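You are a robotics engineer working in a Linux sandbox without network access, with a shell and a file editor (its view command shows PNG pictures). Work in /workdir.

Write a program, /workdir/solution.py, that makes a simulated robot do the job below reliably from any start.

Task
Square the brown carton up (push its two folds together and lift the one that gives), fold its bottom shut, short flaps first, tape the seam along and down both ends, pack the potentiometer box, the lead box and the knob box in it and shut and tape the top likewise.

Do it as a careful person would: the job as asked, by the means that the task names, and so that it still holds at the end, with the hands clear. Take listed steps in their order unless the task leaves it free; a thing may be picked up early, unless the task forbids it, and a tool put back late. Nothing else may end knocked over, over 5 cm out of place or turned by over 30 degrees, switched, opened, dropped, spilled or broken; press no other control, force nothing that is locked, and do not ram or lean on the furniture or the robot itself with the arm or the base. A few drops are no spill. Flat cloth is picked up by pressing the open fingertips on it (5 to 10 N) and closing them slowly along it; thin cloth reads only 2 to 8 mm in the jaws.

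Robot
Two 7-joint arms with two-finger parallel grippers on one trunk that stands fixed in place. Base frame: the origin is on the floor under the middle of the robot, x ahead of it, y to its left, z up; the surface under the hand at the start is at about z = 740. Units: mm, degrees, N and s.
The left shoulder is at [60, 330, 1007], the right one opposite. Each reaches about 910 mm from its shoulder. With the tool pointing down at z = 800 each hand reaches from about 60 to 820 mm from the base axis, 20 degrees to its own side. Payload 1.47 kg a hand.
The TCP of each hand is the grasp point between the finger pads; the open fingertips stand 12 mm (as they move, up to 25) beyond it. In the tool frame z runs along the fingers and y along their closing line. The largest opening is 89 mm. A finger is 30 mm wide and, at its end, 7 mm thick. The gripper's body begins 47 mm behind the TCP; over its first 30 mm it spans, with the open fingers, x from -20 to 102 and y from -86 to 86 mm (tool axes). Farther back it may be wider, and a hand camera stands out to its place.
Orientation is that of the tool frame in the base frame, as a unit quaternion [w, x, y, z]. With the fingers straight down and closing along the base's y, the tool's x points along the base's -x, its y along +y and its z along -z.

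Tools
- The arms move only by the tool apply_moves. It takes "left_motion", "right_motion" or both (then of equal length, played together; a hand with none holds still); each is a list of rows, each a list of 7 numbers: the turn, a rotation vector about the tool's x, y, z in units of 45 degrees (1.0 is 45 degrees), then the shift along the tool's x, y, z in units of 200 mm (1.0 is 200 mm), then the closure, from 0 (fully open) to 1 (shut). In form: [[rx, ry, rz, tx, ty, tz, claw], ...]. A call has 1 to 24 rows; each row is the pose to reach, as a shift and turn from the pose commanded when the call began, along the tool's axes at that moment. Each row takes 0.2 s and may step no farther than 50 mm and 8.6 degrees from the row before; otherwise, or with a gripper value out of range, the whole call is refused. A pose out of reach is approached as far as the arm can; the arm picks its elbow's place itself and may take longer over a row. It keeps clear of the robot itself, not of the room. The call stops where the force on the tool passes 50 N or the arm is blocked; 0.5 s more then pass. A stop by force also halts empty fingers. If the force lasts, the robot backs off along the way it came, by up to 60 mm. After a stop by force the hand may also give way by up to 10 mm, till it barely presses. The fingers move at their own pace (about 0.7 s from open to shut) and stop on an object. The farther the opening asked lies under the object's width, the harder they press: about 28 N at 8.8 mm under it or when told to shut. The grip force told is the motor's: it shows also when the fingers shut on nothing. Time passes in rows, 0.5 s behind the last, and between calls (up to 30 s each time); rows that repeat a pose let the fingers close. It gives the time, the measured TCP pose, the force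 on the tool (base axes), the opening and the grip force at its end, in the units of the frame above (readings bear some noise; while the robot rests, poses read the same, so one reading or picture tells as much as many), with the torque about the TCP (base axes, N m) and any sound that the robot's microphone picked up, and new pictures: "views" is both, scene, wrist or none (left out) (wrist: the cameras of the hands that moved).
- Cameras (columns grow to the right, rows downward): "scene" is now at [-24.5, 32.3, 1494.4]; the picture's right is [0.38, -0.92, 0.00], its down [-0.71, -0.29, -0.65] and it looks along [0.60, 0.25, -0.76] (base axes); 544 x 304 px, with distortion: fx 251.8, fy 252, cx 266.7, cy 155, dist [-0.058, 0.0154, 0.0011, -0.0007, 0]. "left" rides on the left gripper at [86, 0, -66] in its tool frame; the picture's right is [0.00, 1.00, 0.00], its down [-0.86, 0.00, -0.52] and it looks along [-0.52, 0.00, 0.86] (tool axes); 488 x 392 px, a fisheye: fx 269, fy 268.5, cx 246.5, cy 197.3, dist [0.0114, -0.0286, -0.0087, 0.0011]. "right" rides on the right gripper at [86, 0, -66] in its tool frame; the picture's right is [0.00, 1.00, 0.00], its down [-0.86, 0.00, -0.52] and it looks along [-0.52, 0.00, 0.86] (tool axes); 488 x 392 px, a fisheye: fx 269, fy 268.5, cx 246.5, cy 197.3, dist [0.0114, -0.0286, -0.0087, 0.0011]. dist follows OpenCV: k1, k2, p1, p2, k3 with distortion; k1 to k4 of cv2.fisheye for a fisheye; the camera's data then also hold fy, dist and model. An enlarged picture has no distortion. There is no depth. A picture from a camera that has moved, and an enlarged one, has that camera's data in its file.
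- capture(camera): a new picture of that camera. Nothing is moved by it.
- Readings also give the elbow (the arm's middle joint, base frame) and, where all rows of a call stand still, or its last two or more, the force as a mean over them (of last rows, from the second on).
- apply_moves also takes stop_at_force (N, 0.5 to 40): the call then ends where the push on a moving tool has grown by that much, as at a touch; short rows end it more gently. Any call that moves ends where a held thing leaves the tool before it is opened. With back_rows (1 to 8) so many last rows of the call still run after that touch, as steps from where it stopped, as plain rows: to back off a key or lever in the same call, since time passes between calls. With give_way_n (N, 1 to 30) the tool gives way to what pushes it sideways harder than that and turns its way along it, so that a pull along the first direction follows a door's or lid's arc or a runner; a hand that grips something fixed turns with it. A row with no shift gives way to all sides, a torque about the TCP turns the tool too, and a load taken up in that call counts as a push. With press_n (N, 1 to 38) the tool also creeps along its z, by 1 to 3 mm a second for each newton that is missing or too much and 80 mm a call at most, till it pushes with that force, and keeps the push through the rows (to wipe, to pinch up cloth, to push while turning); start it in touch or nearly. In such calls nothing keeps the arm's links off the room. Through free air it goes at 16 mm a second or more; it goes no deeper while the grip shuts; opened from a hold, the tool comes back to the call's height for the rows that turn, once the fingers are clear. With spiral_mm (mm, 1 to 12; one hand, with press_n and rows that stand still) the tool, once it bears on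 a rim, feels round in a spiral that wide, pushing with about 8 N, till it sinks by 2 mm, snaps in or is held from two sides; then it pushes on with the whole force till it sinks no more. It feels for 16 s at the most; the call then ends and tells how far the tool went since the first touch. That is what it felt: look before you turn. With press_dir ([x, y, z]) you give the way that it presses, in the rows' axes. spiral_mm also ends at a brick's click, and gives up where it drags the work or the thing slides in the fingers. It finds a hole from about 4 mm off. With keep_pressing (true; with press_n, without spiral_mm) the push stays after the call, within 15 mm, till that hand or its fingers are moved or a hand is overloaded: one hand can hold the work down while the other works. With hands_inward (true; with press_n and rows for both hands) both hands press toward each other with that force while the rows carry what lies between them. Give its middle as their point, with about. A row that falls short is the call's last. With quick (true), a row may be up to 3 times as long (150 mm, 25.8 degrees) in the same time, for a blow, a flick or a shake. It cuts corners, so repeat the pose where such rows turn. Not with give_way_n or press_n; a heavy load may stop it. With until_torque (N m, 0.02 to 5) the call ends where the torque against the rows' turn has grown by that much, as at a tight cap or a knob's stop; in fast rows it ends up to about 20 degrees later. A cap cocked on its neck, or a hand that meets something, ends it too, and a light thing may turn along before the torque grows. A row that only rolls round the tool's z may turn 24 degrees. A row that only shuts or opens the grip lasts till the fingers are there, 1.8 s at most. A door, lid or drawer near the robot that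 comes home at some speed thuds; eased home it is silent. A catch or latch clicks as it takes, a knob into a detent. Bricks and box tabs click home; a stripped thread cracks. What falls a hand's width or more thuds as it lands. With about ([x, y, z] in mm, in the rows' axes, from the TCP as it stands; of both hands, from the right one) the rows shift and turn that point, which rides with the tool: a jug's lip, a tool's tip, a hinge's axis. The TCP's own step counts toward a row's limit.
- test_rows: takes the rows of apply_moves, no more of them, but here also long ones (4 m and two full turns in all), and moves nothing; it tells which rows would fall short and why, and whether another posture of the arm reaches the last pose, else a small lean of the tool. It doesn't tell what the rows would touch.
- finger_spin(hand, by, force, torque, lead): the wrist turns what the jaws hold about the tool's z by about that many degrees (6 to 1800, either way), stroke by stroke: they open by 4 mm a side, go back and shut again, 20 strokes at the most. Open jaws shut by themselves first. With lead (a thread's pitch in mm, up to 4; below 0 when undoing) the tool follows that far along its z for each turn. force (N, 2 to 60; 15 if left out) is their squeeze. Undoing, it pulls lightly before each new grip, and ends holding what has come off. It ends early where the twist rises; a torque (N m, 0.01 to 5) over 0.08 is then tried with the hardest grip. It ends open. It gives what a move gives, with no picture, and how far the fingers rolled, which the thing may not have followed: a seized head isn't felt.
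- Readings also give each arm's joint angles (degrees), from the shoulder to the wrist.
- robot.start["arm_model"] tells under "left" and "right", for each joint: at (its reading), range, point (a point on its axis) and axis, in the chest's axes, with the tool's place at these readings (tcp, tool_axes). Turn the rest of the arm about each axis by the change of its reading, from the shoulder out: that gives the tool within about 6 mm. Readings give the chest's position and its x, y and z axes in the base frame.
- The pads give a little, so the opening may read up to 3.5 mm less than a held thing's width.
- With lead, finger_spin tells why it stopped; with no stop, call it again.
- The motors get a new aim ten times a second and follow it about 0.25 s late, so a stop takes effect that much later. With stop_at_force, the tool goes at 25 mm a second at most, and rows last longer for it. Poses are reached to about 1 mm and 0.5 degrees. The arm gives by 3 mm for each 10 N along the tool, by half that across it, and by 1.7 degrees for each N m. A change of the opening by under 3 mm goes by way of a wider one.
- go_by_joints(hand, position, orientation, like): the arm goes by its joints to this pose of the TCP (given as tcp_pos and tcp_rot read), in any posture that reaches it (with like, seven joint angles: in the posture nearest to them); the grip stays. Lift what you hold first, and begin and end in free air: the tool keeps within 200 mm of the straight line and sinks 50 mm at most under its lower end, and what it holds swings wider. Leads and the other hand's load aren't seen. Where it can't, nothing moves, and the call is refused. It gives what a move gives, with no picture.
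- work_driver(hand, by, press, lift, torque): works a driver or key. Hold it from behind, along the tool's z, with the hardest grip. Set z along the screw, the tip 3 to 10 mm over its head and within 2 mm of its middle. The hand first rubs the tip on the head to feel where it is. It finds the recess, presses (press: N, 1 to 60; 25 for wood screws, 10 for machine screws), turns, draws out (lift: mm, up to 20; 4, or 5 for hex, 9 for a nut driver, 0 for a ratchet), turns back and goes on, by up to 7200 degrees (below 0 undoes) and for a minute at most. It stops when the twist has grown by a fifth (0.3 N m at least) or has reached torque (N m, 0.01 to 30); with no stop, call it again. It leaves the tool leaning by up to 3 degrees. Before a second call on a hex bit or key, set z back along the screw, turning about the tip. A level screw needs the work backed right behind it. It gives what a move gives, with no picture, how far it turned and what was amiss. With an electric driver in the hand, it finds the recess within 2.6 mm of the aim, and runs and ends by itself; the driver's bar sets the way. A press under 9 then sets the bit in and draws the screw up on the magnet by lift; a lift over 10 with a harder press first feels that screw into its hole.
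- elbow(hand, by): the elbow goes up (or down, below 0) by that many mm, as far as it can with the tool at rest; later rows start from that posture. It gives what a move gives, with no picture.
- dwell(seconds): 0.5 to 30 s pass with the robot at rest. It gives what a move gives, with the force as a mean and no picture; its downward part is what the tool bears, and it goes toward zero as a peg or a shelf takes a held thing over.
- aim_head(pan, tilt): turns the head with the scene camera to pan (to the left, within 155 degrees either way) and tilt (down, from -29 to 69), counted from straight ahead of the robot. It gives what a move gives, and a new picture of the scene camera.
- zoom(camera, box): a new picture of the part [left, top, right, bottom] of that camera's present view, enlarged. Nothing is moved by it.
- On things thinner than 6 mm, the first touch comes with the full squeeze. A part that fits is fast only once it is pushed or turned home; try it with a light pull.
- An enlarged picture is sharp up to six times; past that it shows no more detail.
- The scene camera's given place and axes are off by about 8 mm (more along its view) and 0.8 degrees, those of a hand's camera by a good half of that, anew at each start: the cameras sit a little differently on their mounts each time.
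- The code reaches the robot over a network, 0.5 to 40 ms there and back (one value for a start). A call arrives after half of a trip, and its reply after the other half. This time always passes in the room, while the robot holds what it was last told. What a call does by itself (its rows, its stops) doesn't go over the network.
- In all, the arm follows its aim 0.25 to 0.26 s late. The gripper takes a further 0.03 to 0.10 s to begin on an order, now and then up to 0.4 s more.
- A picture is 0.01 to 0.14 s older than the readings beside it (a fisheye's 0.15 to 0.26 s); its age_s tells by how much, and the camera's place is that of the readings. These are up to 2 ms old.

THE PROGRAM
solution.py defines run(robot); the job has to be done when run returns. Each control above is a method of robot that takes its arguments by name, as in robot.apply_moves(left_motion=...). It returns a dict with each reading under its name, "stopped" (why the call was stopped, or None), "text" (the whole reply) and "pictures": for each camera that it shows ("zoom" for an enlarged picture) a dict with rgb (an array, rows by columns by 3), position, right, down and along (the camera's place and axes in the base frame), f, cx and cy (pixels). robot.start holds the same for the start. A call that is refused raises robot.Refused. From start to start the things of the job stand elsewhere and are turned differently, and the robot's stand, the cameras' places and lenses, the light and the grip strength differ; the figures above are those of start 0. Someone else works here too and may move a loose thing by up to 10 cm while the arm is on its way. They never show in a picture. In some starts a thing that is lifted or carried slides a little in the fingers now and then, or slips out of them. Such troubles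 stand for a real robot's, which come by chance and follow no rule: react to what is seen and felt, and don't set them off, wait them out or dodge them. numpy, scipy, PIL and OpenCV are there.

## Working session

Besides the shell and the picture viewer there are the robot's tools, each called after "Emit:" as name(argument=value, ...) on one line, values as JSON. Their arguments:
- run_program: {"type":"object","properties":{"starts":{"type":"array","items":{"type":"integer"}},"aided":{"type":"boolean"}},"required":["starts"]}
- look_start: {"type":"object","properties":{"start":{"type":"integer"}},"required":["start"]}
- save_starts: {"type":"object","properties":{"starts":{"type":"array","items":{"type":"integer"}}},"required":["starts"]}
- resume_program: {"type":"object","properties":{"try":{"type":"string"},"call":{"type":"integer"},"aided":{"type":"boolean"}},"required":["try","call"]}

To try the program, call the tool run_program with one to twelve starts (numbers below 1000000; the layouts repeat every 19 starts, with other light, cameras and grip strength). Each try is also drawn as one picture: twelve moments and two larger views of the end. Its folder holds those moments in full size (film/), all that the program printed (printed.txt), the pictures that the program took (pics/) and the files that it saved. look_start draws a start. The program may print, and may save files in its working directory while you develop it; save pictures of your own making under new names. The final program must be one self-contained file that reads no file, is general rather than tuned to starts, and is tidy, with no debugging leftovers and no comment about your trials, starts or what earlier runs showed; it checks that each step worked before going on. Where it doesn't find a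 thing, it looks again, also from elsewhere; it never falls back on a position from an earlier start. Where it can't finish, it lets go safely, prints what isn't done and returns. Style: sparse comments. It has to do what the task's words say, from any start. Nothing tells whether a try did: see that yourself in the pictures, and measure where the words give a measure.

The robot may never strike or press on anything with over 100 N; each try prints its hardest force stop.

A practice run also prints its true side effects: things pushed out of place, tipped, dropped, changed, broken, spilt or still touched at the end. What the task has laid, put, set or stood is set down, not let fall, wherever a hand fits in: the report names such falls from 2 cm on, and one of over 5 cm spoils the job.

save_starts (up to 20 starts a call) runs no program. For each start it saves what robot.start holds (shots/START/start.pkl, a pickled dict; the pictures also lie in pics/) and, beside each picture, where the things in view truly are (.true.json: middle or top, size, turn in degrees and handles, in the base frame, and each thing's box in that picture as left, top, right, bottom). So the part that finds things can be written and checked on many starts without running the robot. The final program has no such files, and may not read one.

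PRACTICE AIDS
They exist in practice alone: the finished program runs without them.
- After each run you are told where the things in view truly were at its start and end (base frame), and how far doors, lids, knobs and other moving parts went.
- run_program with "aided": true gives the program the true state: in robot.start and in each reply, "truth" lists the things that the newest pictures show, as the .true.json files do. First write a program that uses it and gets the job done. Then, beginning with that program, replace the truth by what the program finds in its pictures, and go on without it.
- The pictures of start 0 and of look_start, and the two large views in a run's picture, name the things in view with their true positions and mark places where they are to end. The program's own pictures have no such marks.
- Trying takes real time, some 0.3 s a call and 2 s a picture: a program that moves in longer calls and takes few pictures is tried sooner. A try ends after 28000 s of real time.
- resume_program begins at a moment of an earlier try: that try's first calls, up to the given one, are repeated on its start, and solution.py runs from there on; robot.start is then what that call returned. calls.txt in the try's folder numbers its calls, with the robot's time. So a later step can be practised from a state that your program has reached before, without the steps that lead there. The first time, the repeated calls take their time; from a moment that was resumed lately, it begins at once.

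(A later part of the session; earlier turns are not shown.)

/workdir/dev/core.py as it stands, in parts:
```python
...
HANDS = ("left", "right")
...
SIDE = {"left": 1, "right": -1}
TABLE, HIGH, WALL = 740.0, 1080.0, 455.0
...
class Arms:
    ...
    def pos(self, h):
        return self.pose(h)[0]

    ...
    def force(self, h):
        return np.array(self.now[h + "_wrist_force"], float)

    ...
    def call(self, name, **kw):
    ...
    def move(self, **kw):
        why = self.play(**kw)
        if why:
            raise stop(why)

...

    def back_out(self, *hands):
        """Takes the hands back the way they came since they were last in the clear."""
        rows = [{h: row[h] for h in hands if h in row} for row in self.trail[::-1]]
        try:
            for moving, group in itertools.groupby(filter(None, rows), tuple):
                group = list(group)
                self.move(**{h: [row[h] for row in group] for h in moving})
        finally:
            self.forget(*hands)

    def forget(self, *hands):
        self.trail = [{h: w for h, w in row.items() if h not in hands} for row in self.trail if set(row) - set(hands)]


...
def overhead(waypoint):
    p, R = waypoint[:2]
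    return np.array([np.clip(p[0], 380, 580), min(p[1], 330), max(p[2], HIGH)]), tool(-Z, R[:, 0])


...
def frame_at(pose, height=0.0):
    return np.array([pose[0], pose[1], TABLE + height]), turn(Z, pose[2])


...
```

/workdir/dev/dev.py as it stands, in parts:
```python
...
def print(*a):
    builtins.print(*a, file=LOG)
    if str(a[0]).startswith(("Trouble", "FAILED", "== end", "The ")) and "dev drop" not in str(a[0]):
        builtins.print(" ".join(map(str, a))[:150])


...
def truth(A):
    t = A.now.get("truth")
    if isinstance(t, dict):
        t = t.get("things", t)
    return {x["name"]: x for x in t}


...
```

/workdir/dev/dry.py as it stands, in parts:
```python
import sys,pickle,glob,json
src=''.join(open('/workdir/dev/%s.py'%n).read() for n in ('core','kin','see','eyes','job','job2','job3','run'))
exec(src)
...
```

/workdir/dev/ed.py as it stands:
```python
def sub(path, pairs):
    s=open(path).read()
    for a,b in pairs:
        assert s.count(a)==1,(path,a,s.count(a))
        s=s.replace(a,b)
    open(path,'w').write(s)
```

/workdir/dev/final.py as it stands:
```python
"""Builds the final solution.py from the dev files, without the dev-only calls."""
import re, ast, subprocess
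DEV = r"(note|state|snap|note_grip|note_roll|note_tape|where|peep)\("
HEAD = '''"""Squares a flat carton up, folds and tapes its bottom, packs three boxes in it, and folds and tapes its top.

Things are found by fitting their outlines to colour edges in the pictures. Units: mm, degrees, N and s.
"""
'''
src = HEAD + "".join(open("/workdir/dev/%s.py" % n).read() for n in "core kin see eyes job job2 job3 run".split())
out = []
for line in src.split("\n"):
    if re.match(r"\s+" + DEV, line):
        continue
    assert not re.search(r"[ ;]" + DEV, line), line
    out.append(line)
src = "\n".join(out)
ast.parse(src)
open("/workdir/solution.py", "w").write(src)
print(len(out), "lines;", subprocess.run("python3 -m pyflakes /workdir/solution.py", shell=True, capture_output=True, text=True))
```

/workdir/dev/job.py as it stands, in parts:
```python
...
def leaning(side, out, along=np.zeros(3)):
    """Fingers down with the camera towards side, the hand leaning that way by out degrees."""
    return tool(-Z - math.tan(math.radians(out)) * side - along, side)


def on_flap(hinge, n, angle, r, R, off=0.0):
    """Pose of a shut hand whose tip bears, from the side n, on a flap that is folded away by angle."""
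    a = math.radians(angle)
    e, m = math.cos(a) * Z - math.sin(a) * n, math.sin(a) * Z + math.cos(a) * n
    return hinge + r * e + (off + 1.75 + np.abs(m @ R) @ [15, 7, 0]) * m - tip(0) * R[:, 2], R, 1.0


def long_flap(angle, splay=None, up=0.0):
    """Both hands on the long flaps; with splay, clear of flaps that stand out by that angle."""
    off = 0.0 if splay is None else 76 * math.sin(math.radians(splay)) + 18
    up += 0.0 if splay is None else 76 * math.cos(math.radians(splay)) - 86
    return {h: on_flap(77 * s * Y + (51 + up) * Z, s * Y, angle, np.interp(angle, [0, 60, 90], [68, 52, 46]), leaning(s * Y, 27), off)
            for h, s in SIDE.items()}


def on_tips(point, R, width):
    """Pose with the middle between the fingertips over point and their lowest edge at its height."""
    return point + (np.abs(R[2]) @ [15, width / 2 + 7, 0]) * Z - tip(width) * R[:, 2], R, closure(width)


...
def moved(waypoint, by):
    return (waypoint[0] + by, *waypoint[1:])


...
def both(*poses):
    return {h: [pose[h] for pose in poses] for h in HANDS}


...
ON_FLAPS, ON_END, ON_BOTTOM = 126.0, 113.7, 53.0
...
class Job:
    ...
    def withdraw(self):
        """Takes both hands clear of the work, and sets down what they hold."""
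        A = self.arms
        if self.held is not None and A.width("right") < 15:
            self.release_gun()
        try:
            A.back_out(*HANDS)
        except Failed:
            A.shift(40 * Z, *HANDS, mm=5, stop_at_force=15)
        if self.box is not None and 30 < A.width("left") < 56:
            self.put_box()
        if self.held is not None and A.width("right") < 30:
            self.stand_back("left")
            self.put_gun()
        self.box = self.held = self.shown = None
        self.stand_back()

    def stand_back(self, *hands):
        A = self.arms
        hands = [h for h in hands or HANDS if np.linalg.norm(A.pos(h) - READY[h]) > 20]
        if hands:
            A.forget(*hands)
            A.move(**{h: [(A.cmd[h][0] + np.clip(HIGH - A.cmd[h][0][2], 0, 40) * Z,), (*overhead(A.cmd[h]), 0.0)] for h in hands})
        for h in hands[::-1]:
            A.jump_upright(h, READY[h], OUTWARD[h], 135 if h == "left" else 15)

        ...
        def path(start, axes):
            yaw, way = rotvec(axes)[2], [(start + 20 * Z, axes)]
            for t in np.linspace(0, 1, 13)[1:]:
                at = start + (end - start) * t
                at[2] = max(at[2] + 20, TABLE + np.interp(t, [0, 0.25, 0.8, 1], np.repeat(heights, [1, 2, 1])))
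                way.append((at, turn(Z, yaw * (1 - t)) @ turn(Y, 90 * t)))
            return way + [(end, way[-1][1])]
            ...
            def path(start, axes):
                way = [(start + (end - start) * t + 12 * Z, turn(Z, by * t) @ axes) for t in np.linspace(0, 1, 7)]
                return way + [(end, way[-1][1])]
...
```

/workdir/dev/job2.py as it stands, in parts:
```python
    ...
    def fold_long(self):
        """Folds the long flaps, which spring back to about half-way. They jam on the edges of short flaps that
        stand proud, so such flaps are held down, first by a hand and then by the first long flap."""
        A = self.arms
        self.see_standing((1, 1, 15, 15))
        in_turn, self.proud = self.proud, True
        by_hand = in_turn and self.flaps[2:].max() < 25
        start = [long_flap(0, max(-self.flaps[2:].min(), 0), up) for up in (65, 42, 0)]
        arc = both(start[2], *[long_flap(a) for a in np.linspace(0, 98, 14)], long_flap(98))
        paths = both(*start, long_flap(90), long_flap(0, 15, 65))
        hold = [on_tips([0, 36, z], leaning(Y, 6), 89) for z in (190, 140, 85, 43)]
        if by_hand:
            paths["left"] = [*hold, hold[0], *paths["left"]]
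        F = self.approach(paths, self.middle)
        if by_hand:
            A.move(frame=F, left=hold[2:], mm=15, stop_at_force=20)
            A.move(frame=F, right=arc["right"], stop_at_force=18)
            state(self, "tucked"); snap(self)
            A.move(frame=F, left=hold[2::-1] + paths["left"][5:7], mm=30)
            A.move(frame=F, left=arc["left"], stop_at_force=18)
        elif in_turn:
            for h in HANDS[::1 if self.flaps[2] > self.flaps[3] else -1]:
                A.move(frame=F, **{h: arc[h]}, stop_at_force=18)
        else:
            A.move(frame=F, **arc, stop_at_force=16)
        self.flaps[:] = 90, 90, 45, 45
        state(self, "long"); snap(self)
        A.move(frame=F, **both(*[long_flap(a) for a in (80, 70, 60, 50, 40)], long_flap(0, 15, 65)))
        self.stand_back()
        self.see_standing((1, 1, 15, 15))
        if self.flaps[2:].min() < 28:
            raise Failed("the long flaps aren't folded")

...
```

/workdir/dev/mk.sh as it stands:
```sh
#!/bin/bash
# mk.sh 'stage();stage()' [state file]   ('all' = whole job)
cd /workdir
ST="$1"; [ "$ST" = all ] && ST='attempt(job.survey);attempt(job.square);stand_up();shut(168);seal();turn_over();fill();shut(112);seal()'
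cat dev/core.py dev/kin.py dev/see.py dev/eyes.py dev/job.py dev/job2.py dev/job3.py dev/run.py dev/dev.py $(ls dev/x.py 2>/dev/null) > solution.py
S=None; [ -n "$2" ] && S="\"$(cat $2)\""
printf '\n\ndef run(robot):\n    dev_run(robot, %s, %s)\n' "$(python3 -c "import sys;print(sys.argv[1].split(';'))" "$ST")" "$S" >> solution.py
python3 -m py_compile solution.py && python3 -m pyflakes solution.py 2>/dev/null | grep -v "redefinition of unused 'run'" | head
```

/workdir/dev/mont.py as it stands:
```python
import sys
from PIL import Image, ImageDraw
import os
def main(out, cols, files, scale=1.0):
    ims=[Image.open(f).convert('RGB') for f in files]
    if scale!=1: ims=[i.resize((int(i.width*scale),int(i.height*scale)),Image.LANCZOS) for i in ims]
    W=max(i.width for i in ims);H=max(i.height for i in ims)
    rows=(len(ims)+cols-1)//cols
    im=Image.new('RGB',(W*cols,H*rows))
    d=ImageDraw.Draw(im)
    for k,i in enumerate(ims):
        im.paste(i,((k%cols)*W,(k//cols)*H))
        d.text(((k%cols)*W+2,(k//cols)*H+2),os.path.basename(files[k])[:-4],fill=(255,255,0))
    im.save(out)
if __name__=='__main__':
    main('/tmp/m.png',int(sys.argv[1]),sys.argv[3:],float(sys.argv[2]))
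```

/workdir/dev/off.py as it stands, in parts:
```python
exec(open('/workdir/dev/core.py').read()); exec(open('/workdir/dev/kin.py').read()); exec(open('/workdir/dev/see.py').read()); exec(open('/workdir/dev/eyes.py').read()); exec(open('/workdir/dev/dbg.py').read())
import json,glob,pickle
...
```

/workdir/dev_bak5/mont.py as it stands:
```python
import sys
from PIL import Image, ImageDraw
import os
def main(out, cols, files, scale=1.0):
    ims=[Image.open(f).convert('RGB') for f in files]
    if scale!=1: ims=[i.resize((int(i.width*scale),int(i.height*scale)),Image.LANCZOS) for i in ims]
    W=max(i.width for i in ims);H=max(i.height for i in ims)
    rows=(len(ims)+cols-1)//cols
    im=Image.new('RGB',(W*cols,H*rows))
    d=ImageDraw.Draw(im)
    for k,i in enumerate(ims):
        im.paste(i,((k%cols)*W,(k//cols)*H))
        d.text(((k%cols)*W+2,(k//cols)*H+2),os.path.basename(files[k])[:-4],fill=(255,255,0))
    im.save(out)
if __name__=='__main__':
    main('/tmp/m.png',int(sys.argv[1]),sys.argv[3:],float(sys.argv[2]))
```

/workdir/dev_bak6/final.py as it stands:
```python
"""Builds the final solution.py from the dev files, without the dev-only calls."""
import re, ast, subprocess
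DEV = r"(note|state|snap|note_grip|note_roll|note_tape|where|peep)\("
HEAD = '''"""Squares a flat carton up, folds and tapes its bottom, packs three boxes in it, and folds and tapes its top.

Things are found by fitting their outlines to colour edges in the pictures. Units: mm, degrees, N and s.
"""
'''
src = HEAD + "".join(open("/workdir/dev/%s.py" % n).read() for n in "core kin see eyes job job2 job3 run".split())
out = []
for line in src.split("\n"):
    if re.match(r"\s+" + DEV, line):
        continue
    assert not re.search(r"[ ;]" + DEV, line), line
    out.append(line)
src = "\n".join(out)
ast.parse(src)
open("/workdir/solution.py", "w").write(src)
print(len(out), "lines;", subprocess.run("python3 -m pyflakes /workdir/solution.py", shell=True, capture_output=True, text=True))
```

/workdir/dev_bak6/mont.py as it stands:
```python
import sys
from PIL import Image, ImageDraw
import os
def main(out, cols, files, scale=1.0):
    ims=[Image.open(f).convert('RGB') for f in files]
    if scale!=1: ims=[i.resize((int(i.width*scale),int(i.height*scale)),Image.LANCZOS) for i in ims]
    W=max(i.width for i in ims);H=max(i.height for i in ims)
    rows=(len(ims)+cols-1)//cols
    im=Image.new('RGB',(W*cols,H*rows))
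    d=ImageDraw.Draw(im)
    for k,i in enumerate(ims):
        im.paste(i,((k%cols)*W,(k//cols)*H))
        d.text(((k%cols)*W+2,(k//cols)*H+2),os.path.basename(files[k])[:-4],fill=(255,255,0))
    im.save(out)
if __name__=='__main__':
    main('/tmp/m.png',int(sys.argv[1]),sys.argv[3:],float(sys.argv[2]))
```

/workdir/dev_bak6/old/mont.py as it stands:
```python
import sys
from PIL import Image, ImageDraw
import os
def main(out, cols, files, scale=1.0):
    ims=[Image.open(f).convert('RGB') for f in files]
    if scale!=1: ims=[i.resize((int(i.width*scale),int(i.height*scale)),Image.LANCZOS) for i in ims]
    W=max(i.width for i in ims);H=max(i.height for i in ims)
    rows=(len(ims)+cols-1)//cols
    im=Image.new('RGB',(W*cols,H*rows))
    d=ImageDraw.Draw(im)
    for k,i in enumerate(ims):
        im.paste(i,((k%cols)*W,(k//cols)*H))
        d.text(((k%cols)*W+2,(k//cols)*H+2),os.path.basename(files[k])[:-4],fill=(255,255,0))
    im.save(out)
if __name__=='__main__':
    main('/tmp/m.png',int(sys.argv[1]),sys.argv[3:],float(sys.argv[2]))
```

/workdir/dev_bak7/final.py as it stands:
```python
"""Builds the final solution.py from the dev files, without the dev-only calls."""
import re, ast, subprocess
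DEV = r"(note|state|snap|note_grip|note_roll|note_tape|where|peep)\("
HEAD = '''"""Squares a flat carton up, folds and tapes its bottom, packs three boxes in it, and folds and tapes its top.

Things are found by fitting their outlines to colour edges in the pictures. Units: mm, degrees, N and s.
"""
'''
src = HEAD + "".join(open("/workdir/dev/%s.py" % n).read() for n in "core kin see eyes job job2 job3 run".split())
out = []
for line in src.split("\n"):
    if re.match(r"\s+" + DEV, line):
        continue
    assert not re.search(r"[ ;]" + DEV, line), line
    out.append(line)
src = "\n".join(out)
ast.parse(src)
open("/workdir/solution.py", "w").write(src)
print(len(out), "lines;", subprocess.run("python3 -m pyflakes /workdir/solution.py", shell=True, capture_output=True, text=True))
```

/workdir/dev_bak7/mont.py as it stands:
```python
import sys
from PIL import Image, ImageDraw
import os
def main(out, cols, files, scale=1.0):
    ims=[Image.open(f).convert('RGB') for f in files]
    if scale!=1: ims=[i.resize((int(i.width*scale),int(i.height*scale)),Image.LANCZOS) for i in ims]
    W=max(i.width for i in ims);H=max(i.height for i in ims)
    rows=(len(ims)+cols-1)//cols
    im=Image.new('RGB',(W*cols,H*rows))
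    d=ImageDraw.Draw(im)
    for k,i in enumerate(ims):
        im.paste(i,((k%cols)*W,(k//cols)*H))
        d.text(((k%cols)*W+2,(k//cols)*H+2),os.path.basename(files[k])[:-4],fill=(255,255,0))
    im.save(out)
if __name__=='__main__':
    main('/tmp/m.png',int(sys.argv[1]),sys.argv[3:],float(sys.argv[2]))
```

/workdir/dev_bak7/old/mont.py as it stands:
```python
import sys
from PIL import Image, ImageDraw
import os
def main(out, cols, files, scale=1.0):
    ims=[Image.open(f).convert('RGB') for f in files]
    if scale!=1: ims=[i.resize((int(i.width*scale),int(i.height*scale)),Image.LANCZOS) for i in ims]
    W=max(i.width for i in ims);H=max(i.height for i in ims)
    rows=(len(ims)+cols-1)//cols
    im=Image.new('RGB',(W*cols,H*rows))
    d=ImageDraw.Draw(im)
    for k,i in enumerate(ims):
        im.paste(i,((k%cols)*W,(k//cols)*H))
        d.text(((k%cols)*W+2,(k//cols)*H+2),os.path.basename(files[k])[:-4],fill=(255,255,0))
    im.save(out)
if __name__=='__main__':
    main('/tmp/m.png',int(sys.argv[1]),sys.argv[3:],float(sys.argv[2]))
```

```bash
cd /workdir && cat > /tmp/p.py <<'E'
import sys; sys.path.insert(0,'/workdir/dev')
from ed import sub
sub('/workdir/dev/job.py',[
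("76 * math.cos(math.radians(splay)) - 86","76 * math.cos(math.radians(splay)) - 92"),
("np.interp(angle, [0, 60, 90], [68, 52, 46]), leaning(s * Y, 27), off)\n            for h, s in SIDE.items()}",
 "r, leaning(s * Y, 27), off) for h, s in SIDE.items()}"),
("    return {h: on_flap(77 * s * Y + (51 + up) * Z, s * Y, angle, r,","    r = np.interp(angle, [-12, 0, 60, 90], [56, 68, 52, 46])\n    return {h: on_flap(77 * s * Y + (51 + up) * Z, s * Y, angle, r,"),
("            A.back_out(*HANDS)\n","            A.back_out(*HANDS, stop_at_force=30)\n"),
("""            A.move(**{h: [(A.cmd[h][0] + np.clip(HIGH - A.cmd[h][0][2], 0, 40) * Z,), (*overhead(A.cmd[h]), 0.0)] for h in hands})
""","""            apart = max(180 - np.linalg.norm((A.pos("left") - A.pos("right"))[:2]), 0) * Y
            A.move(**{h: [(A.cmd[h][0] + np.clip(HIGH - A.cmd[h][0][2], 0, 40) * Z + SIDE[h] * apart / 5,),
                          (*overhead(moved(A.cmd[h], SIDE[h] * apart)), 0.0)] for h in hands})
"""),
])
sub('/workdir/dev/core.py',[
("def back_out(self, *hands):","def back_out(self, *hands, **kw):"),
("self.move(**{h: [row[h] for row in group] for h in moving})","self.move(**{h: [row[h] for row in group] for h in moving}, **kw)"),
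])
sub('/workdir/dev/job2.py',[
("""        start = [long_flap(0, max(-self.flaps[2:].min(), 0), up) for up in (65, 42, 0)]
        arc = both(start[2], *[long_flap(a) for a in np.linspace(0, 98, 14)], long_flap(98))
""","""        splay = max(-self.flaps[2:].min(), 0)
        start = [long_flap(0, splay, up) for up in (71, 48, 0)]
        arc = both(start[2], *[long_flap(a) for a in (-splay / 3, *np.linspace(0, 98, 14), 98)])
"""),
("""            A.move(frame=F, left=hold[2::-1] + paths["left"][5:7], mm=30)
""","""            A.move(frame=F, left=hold[2::-1] + paths["left"][5:7], mm=30)
            A.forget("left")
"""),
("paths = both(*start, long_flap(90), long_flap(0, 15, 65))","paths = both(*start, long_flap(90), long_flap(0, 15, 71))"),
("for a in (80, 70, 60, 50, 40)], long_flap(0, 15, 65)))","for a in (80, 70, 60, 50, 40)], long_flap(0, 15, 71)))"),
])
E
python3 /tmp/p.py && cat >> dev/x.py <<'E'


def arctest(job, dz=0.0):
    A = job.arms
    F = frame_at((523.2, 38, 0), ON_BOTTOM + dz)
    A.claw["left"] = 0.0
    splay = 43
    arc = both(long_flap(0, splay, 0), *[long_flap(a) for a in (-splay / 3, *np.linspace(0, 98, 14), 98)])
    def show(tag):
        A.call("capture", camera="scene")
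        T = truth(A)
        builtins.print(tag, [(n[13:], t.get("now")) for n, t in T.items() if "top flap" in n], T["brown carton"]["centre"], A.pos("right"), A.force("right"))
    A.move(frame=F, right=arc["right"][:2], stop_at_force=18); show("third")
    A.move(frame=F, right=arc["right"][2:], stop_at_force=18); show("end")
    hold = [on_tips([0, 36, z], leaning(Y, 6), 89) for z in (190, 140, 85, 43)]
    A.move(frame=F, left=hold[2::-1] + [long_flap(0, splay, up)["left"] for up in (71, 48)], mm=30)
    A.move(frame=F, left=arc["left"], stop_at_force=18); show("left")
    A.forget(*HANDS)
    job.stand_back(); show("parted")
E
dev/mk.sh 'arctest(job, 4)'
```

```text
(no output)
```

Emit:
resume_program(try="071_start322", call=432, aided=true)

```text
start 322: the program ran to its end; ended at 798 s after 11 calls; force stops 0; side effects: none; picture: runs/074_start322/film.png
truly, at the start (base frame, mm): brown carton middle [576.0, 62.0, 742.0], turned -87.0 degrees; potentiometer box middle [616.0, 397.0, 760.0], turned 94.0 degrees; brown carton inside top [531.0, 60.0, 818.0], turned -87.0 degrees; lead box middle [715.0, 262.0, 760.0], turned 34.0 degrees; knob box middle [782.0, 390.0, 760.0], turned -137.0 degrees; brown carton back bottom flap middle [494.0, -92.0, 751.0], turned to 0.0 degrees (shut 90.0, open 0.0); brown carton front bottom flap middle [487.0, 57.0, 742.0], turned to 0.0 degrees (shut 90.0, open 0.0); brown carton left bottom flap middle [489.0, 93.0, 748.0], turned to 0.0 degrees (shut 90.0, open 0.0); brown carton back wall middle [583.0, -88.0, 751.0], turned to 178.0 degrees (shut 90.0, open 0.0); brown carton left wall middle [574.0, 97.0, 748.0], turned to 2.0 degrees (shut 90.0, open 0.0); brown carton back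 top flap middle [672.0, -83.0, 751.0], turned to 0.0 degrees (shut 90.0, open 0.0)
truly, at the end (base frame, mm): brown carton middle [526.0, -35.0, 792.0], turned 179.0 degrees; potentiometer box middle [557.0, 46.0, 767.0], turned 90.0 degrees; lead box middle [491.0, 39.0, 767.0], turned -90.0 degrees; knob box middle [523.0, 34.0, 806.0], turned 91.0 degrees; brown carton back top flap middle [522.0, 94.0, 872.0], turned to 40.1 degrees (shut 90.0, open 0.0); brown carton right top flap middle [450.0, 44.0, 840.0], turned to 88.4 degrees (shut 90.0, open 0.0); brown carton front top flap middle [527.0, -8.0, 870.0], turned to 44.7 degrees (shut 90.0, open 0.0)
truly, parts that move: brown carton back bottom flap turns from 90 (shut) to 0 (open) degrees: 0 at the start, 0 to 90 on the way, 90 at the end; brown carton front bottom flap turns from 90 (shut) to 0 (open) degrees: 0 at the start, 0 to 0 on the way, 0 at the end; brown carton left bottom flap turns from 90 (shut) to 0 (open) degrees: 0 at the start, 0 to 89.8 on the way, 89.7 at the end; brown carton back wall turns from 90 (shut) to 0 (open) degrees: 178 at the start, 92.5 to 178 on the way, 92.5 at the end; brown carton left wall turns from 90 (shut) to 0 (open) degrees: 2 at the start, 2 to 87.5 on the way, 87.5 at the end; brown carton back top flap turns from 90 (shut) to 0 (open) degrees: 0 at the start, -41.1 to 83 on the way, 40.1 at the end; brown carton right top flap turns from 90 (shut) to 0 (open) degrees: 89.7 at the start, 88.3 to 92.1 on the way, 88.4 at the end; brown carton left top flap turns from 90 (shut) to 0 (open) degrees: 92.7 at the start, 88.5 to 92.9 on the way, 88.5 at the end
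third [('front top flap', -15.9), ('back top flap', -41.1), ('right top flap', 90.1), ('left top flap', 92.9)] [527.0, -39.0, 792.0] [524.9 -82.9 923. ] [ 0.3 -2.5  0.7]
end [('front top flap', 75.2), ('back top flap', -41.1), ('right top flap', 92.1), ('left top flap', 92.9)] [526.0, -35.0, 792.0] [5.244e+02 8.000e-01 8.819e+02] [0.8 1.2 9.1]
left [('front top flap', 77.8), ('back top flap', 83.0), ('right top flap', 89.5), ('left top flap', 89.4)] [526.0, -35.0, 792.0] [ 5.245e+02 -8.000e-01  8.800e+02] [0.4 0.5 5.8]
parted [('back top flap', 40.1), ('right top flap', 88.4), ('front top flap', 44.7)] [526.0, -35.0, 792.0] [ 449.9 -269.6 1219.8] [-0.1  0.2 -0.1]
== end: call 11 t=798
```

```bash
cd /workdir; sed -n 25,75p runs/071_start322/calls.txt | awk '{printf "%s:%s:%s ", $1,$2,substr($4,1,3)}'; echo; ls runs/071_start322/pics/*.png | sed -n 12,36p | xargs -n1 basename | tr '\n' ' '; echo; echo 310; awk '$2>490 && $2<600 {printf "%s:%s:%s ", $1,$2,substr($4,1,3)}' runs/070_start310/calls.txt; echo; ls runs/070_start310/pics/*.png | xargs -n1 basename | awk -F_ '$1>300 && $1<400' | tr '\n' ' '
```

```text
25:34.2:zoo 26:34.3:cap 27:34.5:zoo 28:34.6:cap 29:34.7:zoo 30:34.8:zoo 31:34.9:cap 32:38.7:go_ 33:40.2:go_ 34:42.3:app 35:42.4:zoo 36:43.7:app 37:44.9:app 38:46.0:app 39:47.1:app 40:48.3:app 41:49.4:app 42:51.4:app 43:52.2:app 44:54.9:app 45:56.1:go_ 46:59.2:go_ 47:59.2:zoo 48:59.3:cap 49:62.4:go_ 50:64.2:go_ 51:66.6:app 52:66.7:zoo 53:69.9:app 54:72.1:app 55:76.0:app 56:79.7:app 57:81.4:app 58:85.3:app 59:89.7:app 60:91.4:app 61:92.7:go_ 62:94.5:go_ 63:94.5:zoo 64:94.7:cap 65:94.8:zoo 66:94.9:zoo 67:95.0:cap 68:97.4:go_ 69:98.9:go_ 70:101.4:app 71:101.4:zoo 72:104.4:app 73:106.8:app 74:110.7:app 75:117.2:app 
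023_left.png 024_right.png 028_scene.png 029_zoom.png 030_scene.png 031_zoom.png 032_scene.png 033_zoom.png 034_zoom.png 035_scene.png 040_zoom.png 055_zoom.png 056_scene.png 061_zoom.png 076_zoom.png 077_scene.png 078_zoom.png 079_zoom.png 080_scene.png 085_zoom.png 098_zoom.png 103_zoom.png 120_zoom.png 121_zoom.png 125_zoom.png 
310
276:494.1:dwe 277:496.7:app 278:498.4:app 279:499.6:go_ 280:501.1:go_ 281:501.1:zoo 282:501.1:zoo 283:501.3:cap 284:501.3:zoo 285:501.3:cap 286:501.3:zoo 287:501.4:cap 288:501.4:zoo 289:501.4:zoo 290:501.5:zoo 291:501.5:cap 292:501.6:zoo 293:501.6:zoo 294:501.6:cap 295:501.7:zoo 296:501.7:zoo 297:509.8:go_ 298:510.9:app 299:516.6:app 300:517.7:app 301:517.7:cap 302:517.7:zoo 303:519.8:app 304:521.1:app 305:522.2:app 306:526.6:app 307:526.6:zoo 308:532.7:app 309:535.9:app 310:538.7:app 311:542.8:app 312:543.9:app 313:545.8:go_ 314:545.8:zoo 315:545.9:cap 316:545.9:zoo 317:545.9:zoo 318:546.0:cap 319:546.0:zoo 320:546.0:cap 321:546.0:zoo 322:546.1:cap 323:546.1:zoo 324:546.2:zoo 325:546.2:cap 326:546.3:zoo 327:546.3:zoo 328:546.3:zoo 329:549.3:go_ 330:551.0:app 331:554.1:app 332:555.0:app 333:559.1:app 334:560.4:app 335:561.8:app 336:564.6:go_ 337:564.6:zoo 338:564.8:cap 339:564.8:zoo 340:564.9:zoo 341:564.9:cap 342:565.0:zoo 343:565.0:zoo 344:565.0:zoo 345:576.9:go_ 346:578.2:app 347:584.0:app 348:584.9:app 349:584.9:cap 350:584.9:zoo 351:587.1:app 352:588.4:app 353:589.5:app 354:593.5:app 355:593.5:zoo 356:599.9:app 
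308_zoom.png 309_zoom.png 313_zoom.png 321_zoom.png 322_zoom.png 323_left.png 324_zoom.png 325_right.png 326_zoom.png 327_scene.png 328_zoom.png 329_zoom.png 330_zoom.png 331_scene.png 332_zoom.png 333_zoom.png 334_scene.png 335_zoom.png 336_zoom.png 341_left.png 342_zoom.png 347_zoom.png 355_zoom.png 356_left.png 357_zoom.png 358_zoom.png 359_left.png 360_zoom.png 361_right.png 362_zoom.png 363_scene.png 364_zoom.png 365_zoom.png 366_scene.png 367_zoom.png 368_zoom.png 369_zoom.png 378_zoom.png 379_scene.png 380_zoom.png 381_zoom.png 382_scene.png 383_zoom.png 384_zoom.png 385_zoom.png 390_left.png 391_zoom.png 396_zoom.png 
```

```bash
cd /workdir && awk '$2>680 && $2<800 {printf "%s:%s:%s ", $1,$2,substr($4,1,3)}' runs/070_start310/calls.txt; echo; L=$(ls runs/070_start310/pics/*_zoom.png | awk -F/ '{split($NF,a,"_"); if (a[1]>440 && a[1]<490) print}'); echo $L | xargs -n1 basename | tr '\n' ' '; P=runs/071_start322/pics; python3 dev/mont.py 4 0.6 $P/061_zoom.png $P/076_zoom.png $P/085_zoom.png $P/098_zoom.png $L
```

```text
399:682.2:dwe 400:685.1:app 401:686.6:app 402:691.9:go_ 403:695.1:go_ 404:695.1:zoo 405:695.2:zoo 406:697.3:go_ 407:698.9:go_ 408:700.4:app 409:700.4:zoo 410:704.9:app 411:714.3:app 412:717.2:app 413:723.3:app 414:727.0:app 415:731.1:app 416:733.0:app 417:734.5:app 418:736.0:app 419:737.9:go_ 420:739.4:go_ 421:739.4:zoo 422:739.5:cap 423:739.6:zoo 424:741.5:go_ 425:743.8:go_ 426:745.3:app 427:745.3:zoo 428:745.4:cap 429:745.4:zoo 430:749.8:app 431:759.2:app 432:762.3:app 433:771.7:app 434:774.6:app 435:776.1:app 436:777.2:go_ 437:778.5:go_ 438:778.5:zoo 439:778.6:zoo 440:778.8:zoo 441:782.9:go_ 442:783.9:app 443:783.9:cap 444:783.9:zoo 445:784.0:zoo 446:786.3:app 447:787.6:app 448:788.7:app 449:793.4:app 450:798.1:app 451:798.1:zoo 
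448_zoom.png 449_zoom.png 453_zoom.png 466_zoom.png 468_zoom.png 472_zoom.png 474_zoom.png 484_zoom.png 485_zoom.png 486_zoom.png 
```

View /tmp/m.png

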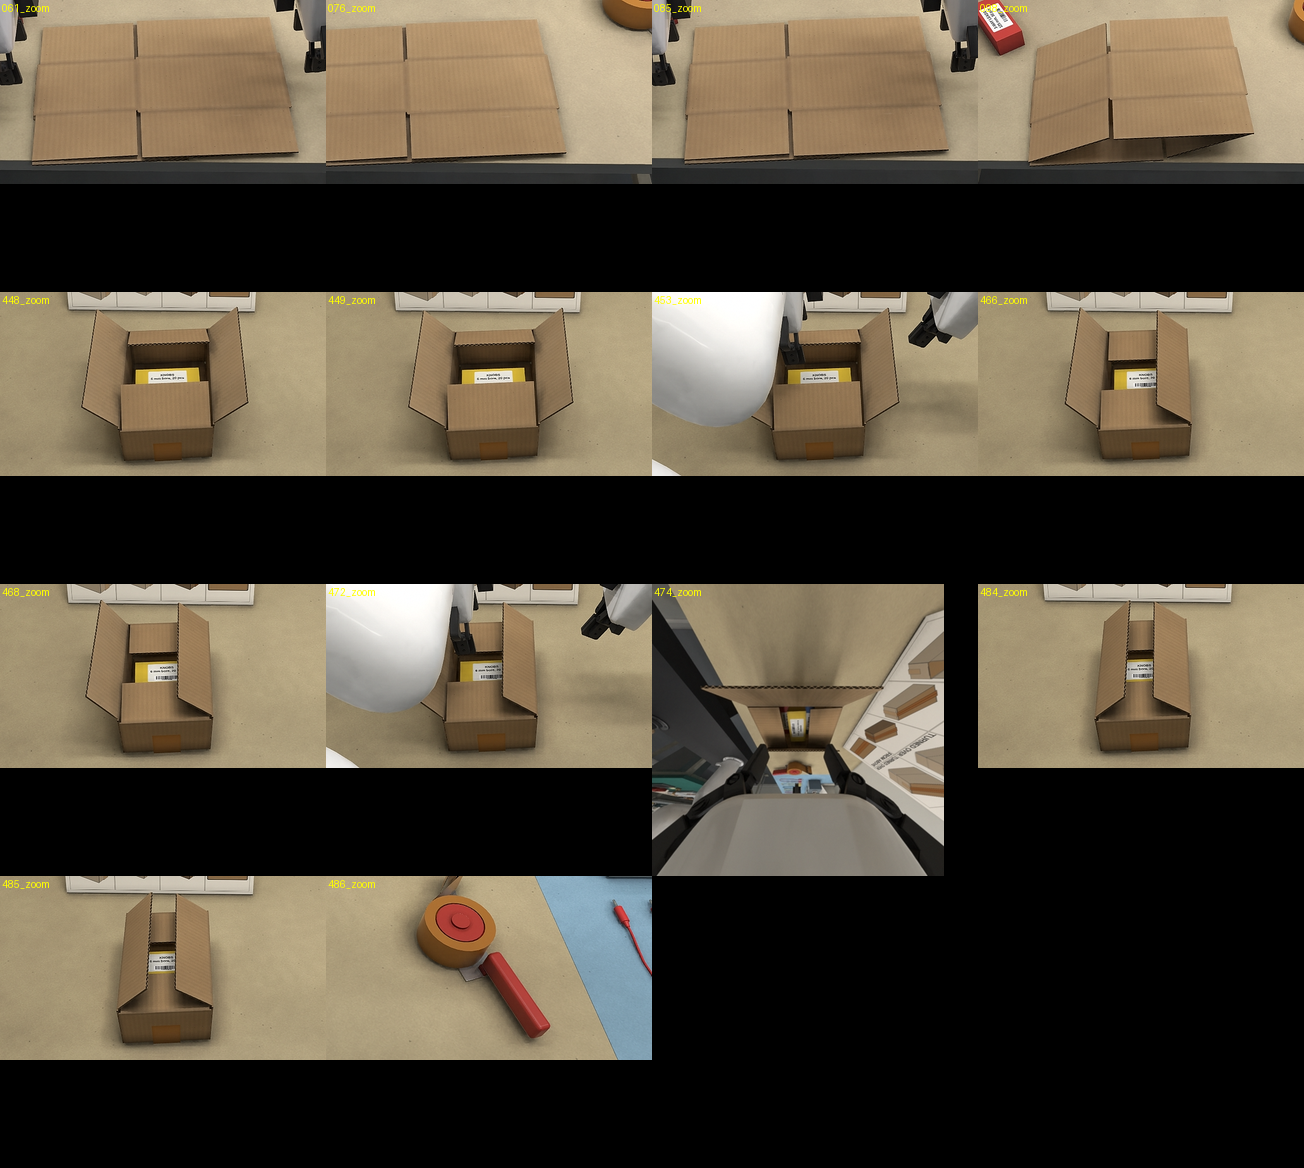

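```bash
cd /workdir && cp -r dev dev_bak8 && python3 dev/final.py | cut -c1-20 && python3 /tmp/unused.py; diff solution_070.py solution.py; cp solution.py solution_075.py
```

```text
1698 lines; Complete
unused local likely_places ['score']
202c202
<     def back_out(self, *hands):
---
>     def back_out(self, *hands, **kw):
208c208
<                 self.move(**{h: [row[h] for row in group] for h in moving})
---
>                 self.move(**{h: [row[h] for row in group] for h in moving}, **kw)
708,710c708,710
<     up += 0.0 if splay is None else 76 * math.cos(math.radians(splay)) - 86
<     return {h: on_flap(77 * s * Y + (51 + up) * Z, s * Y, angle, np.interp(angle, [0, 60, 90], [68, 52, 46]), leaning(s * Y, 27), off)
<             for h, s in SIDE.items()}
---
>     up += 0.0 if splay is None else 76 * math.cos(math.radians(splay)) - 92
>     r = np.interp(angle, [-12, 0, 60, 90], [56, 68, 52, 46])
>     return {h: on_flap(77 * s * Y + (51 + up) * Z, s * Y, angle, r, leaning(s * Y, 27), off) for h, s in SIDE.items()}
802c802
<             A.back_out(*HANDS)
---
>             A.back_out(*HANDS, stop_at_force=30)
818c818,820
<             A.move(**{h: [(A.cmd[h][0] + np.clip(HIGH - A.cmd[h][0][2], 0, 40) * Z,), (*overhead(A.cmd[h]), 0.0)] for h in hands})
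---
>             apart = max(180 - np.linalg.norm((A.pos("left") - A.pos("right"))[:2]), 0) * Y
>             A.move(**{h: [(A.cmd[h][0] + np.clip(HIGH - A.cmd[h][0][2], 0, 40) * Z + SIDE[h] * apart / 5,),
>                           (*overhead(moved(A.cmd[h], SIDE[h] * apart)), 0.0)] for h in hands})
1109,1111c1111,1114
<         start = [long_flap(0, max(-self.flaps[2:].min(), 0), up) for up in (65, 42, 0)]
<         arc = both(start[2], *[long_flap(a) for a in np.linspace(0, 98, 14)], long_flap(98))
<         paths = both(*start, long_flap(90), long_flap(0, 15, 65))
---
>         splay = max(-self.flaps[2:].min(), 0)
>         start = [long_flap(0, splay, up) for up in (71, 48, 0)]
>         arc = both(start[2], *[long_flap(a) for a in (-splay / 3, *np.linspace(0, 98, 14), 98)])
>         paths = both(*start, long_flap(90), long_flap(0, 15, 71))
1119a1123
>             A.forget("left")
1127c1131
<         A.move(frame=F, **both(*[long_flap(a) for a in (80, 70, 60, 50, 40)], long_flap(0, 15, 65)))
---
>         A.move(frame=F, **both(*[long_flap(a) for a in (80, 70, 60, 50, 40)], long_flap(0, 15, 71)))
```

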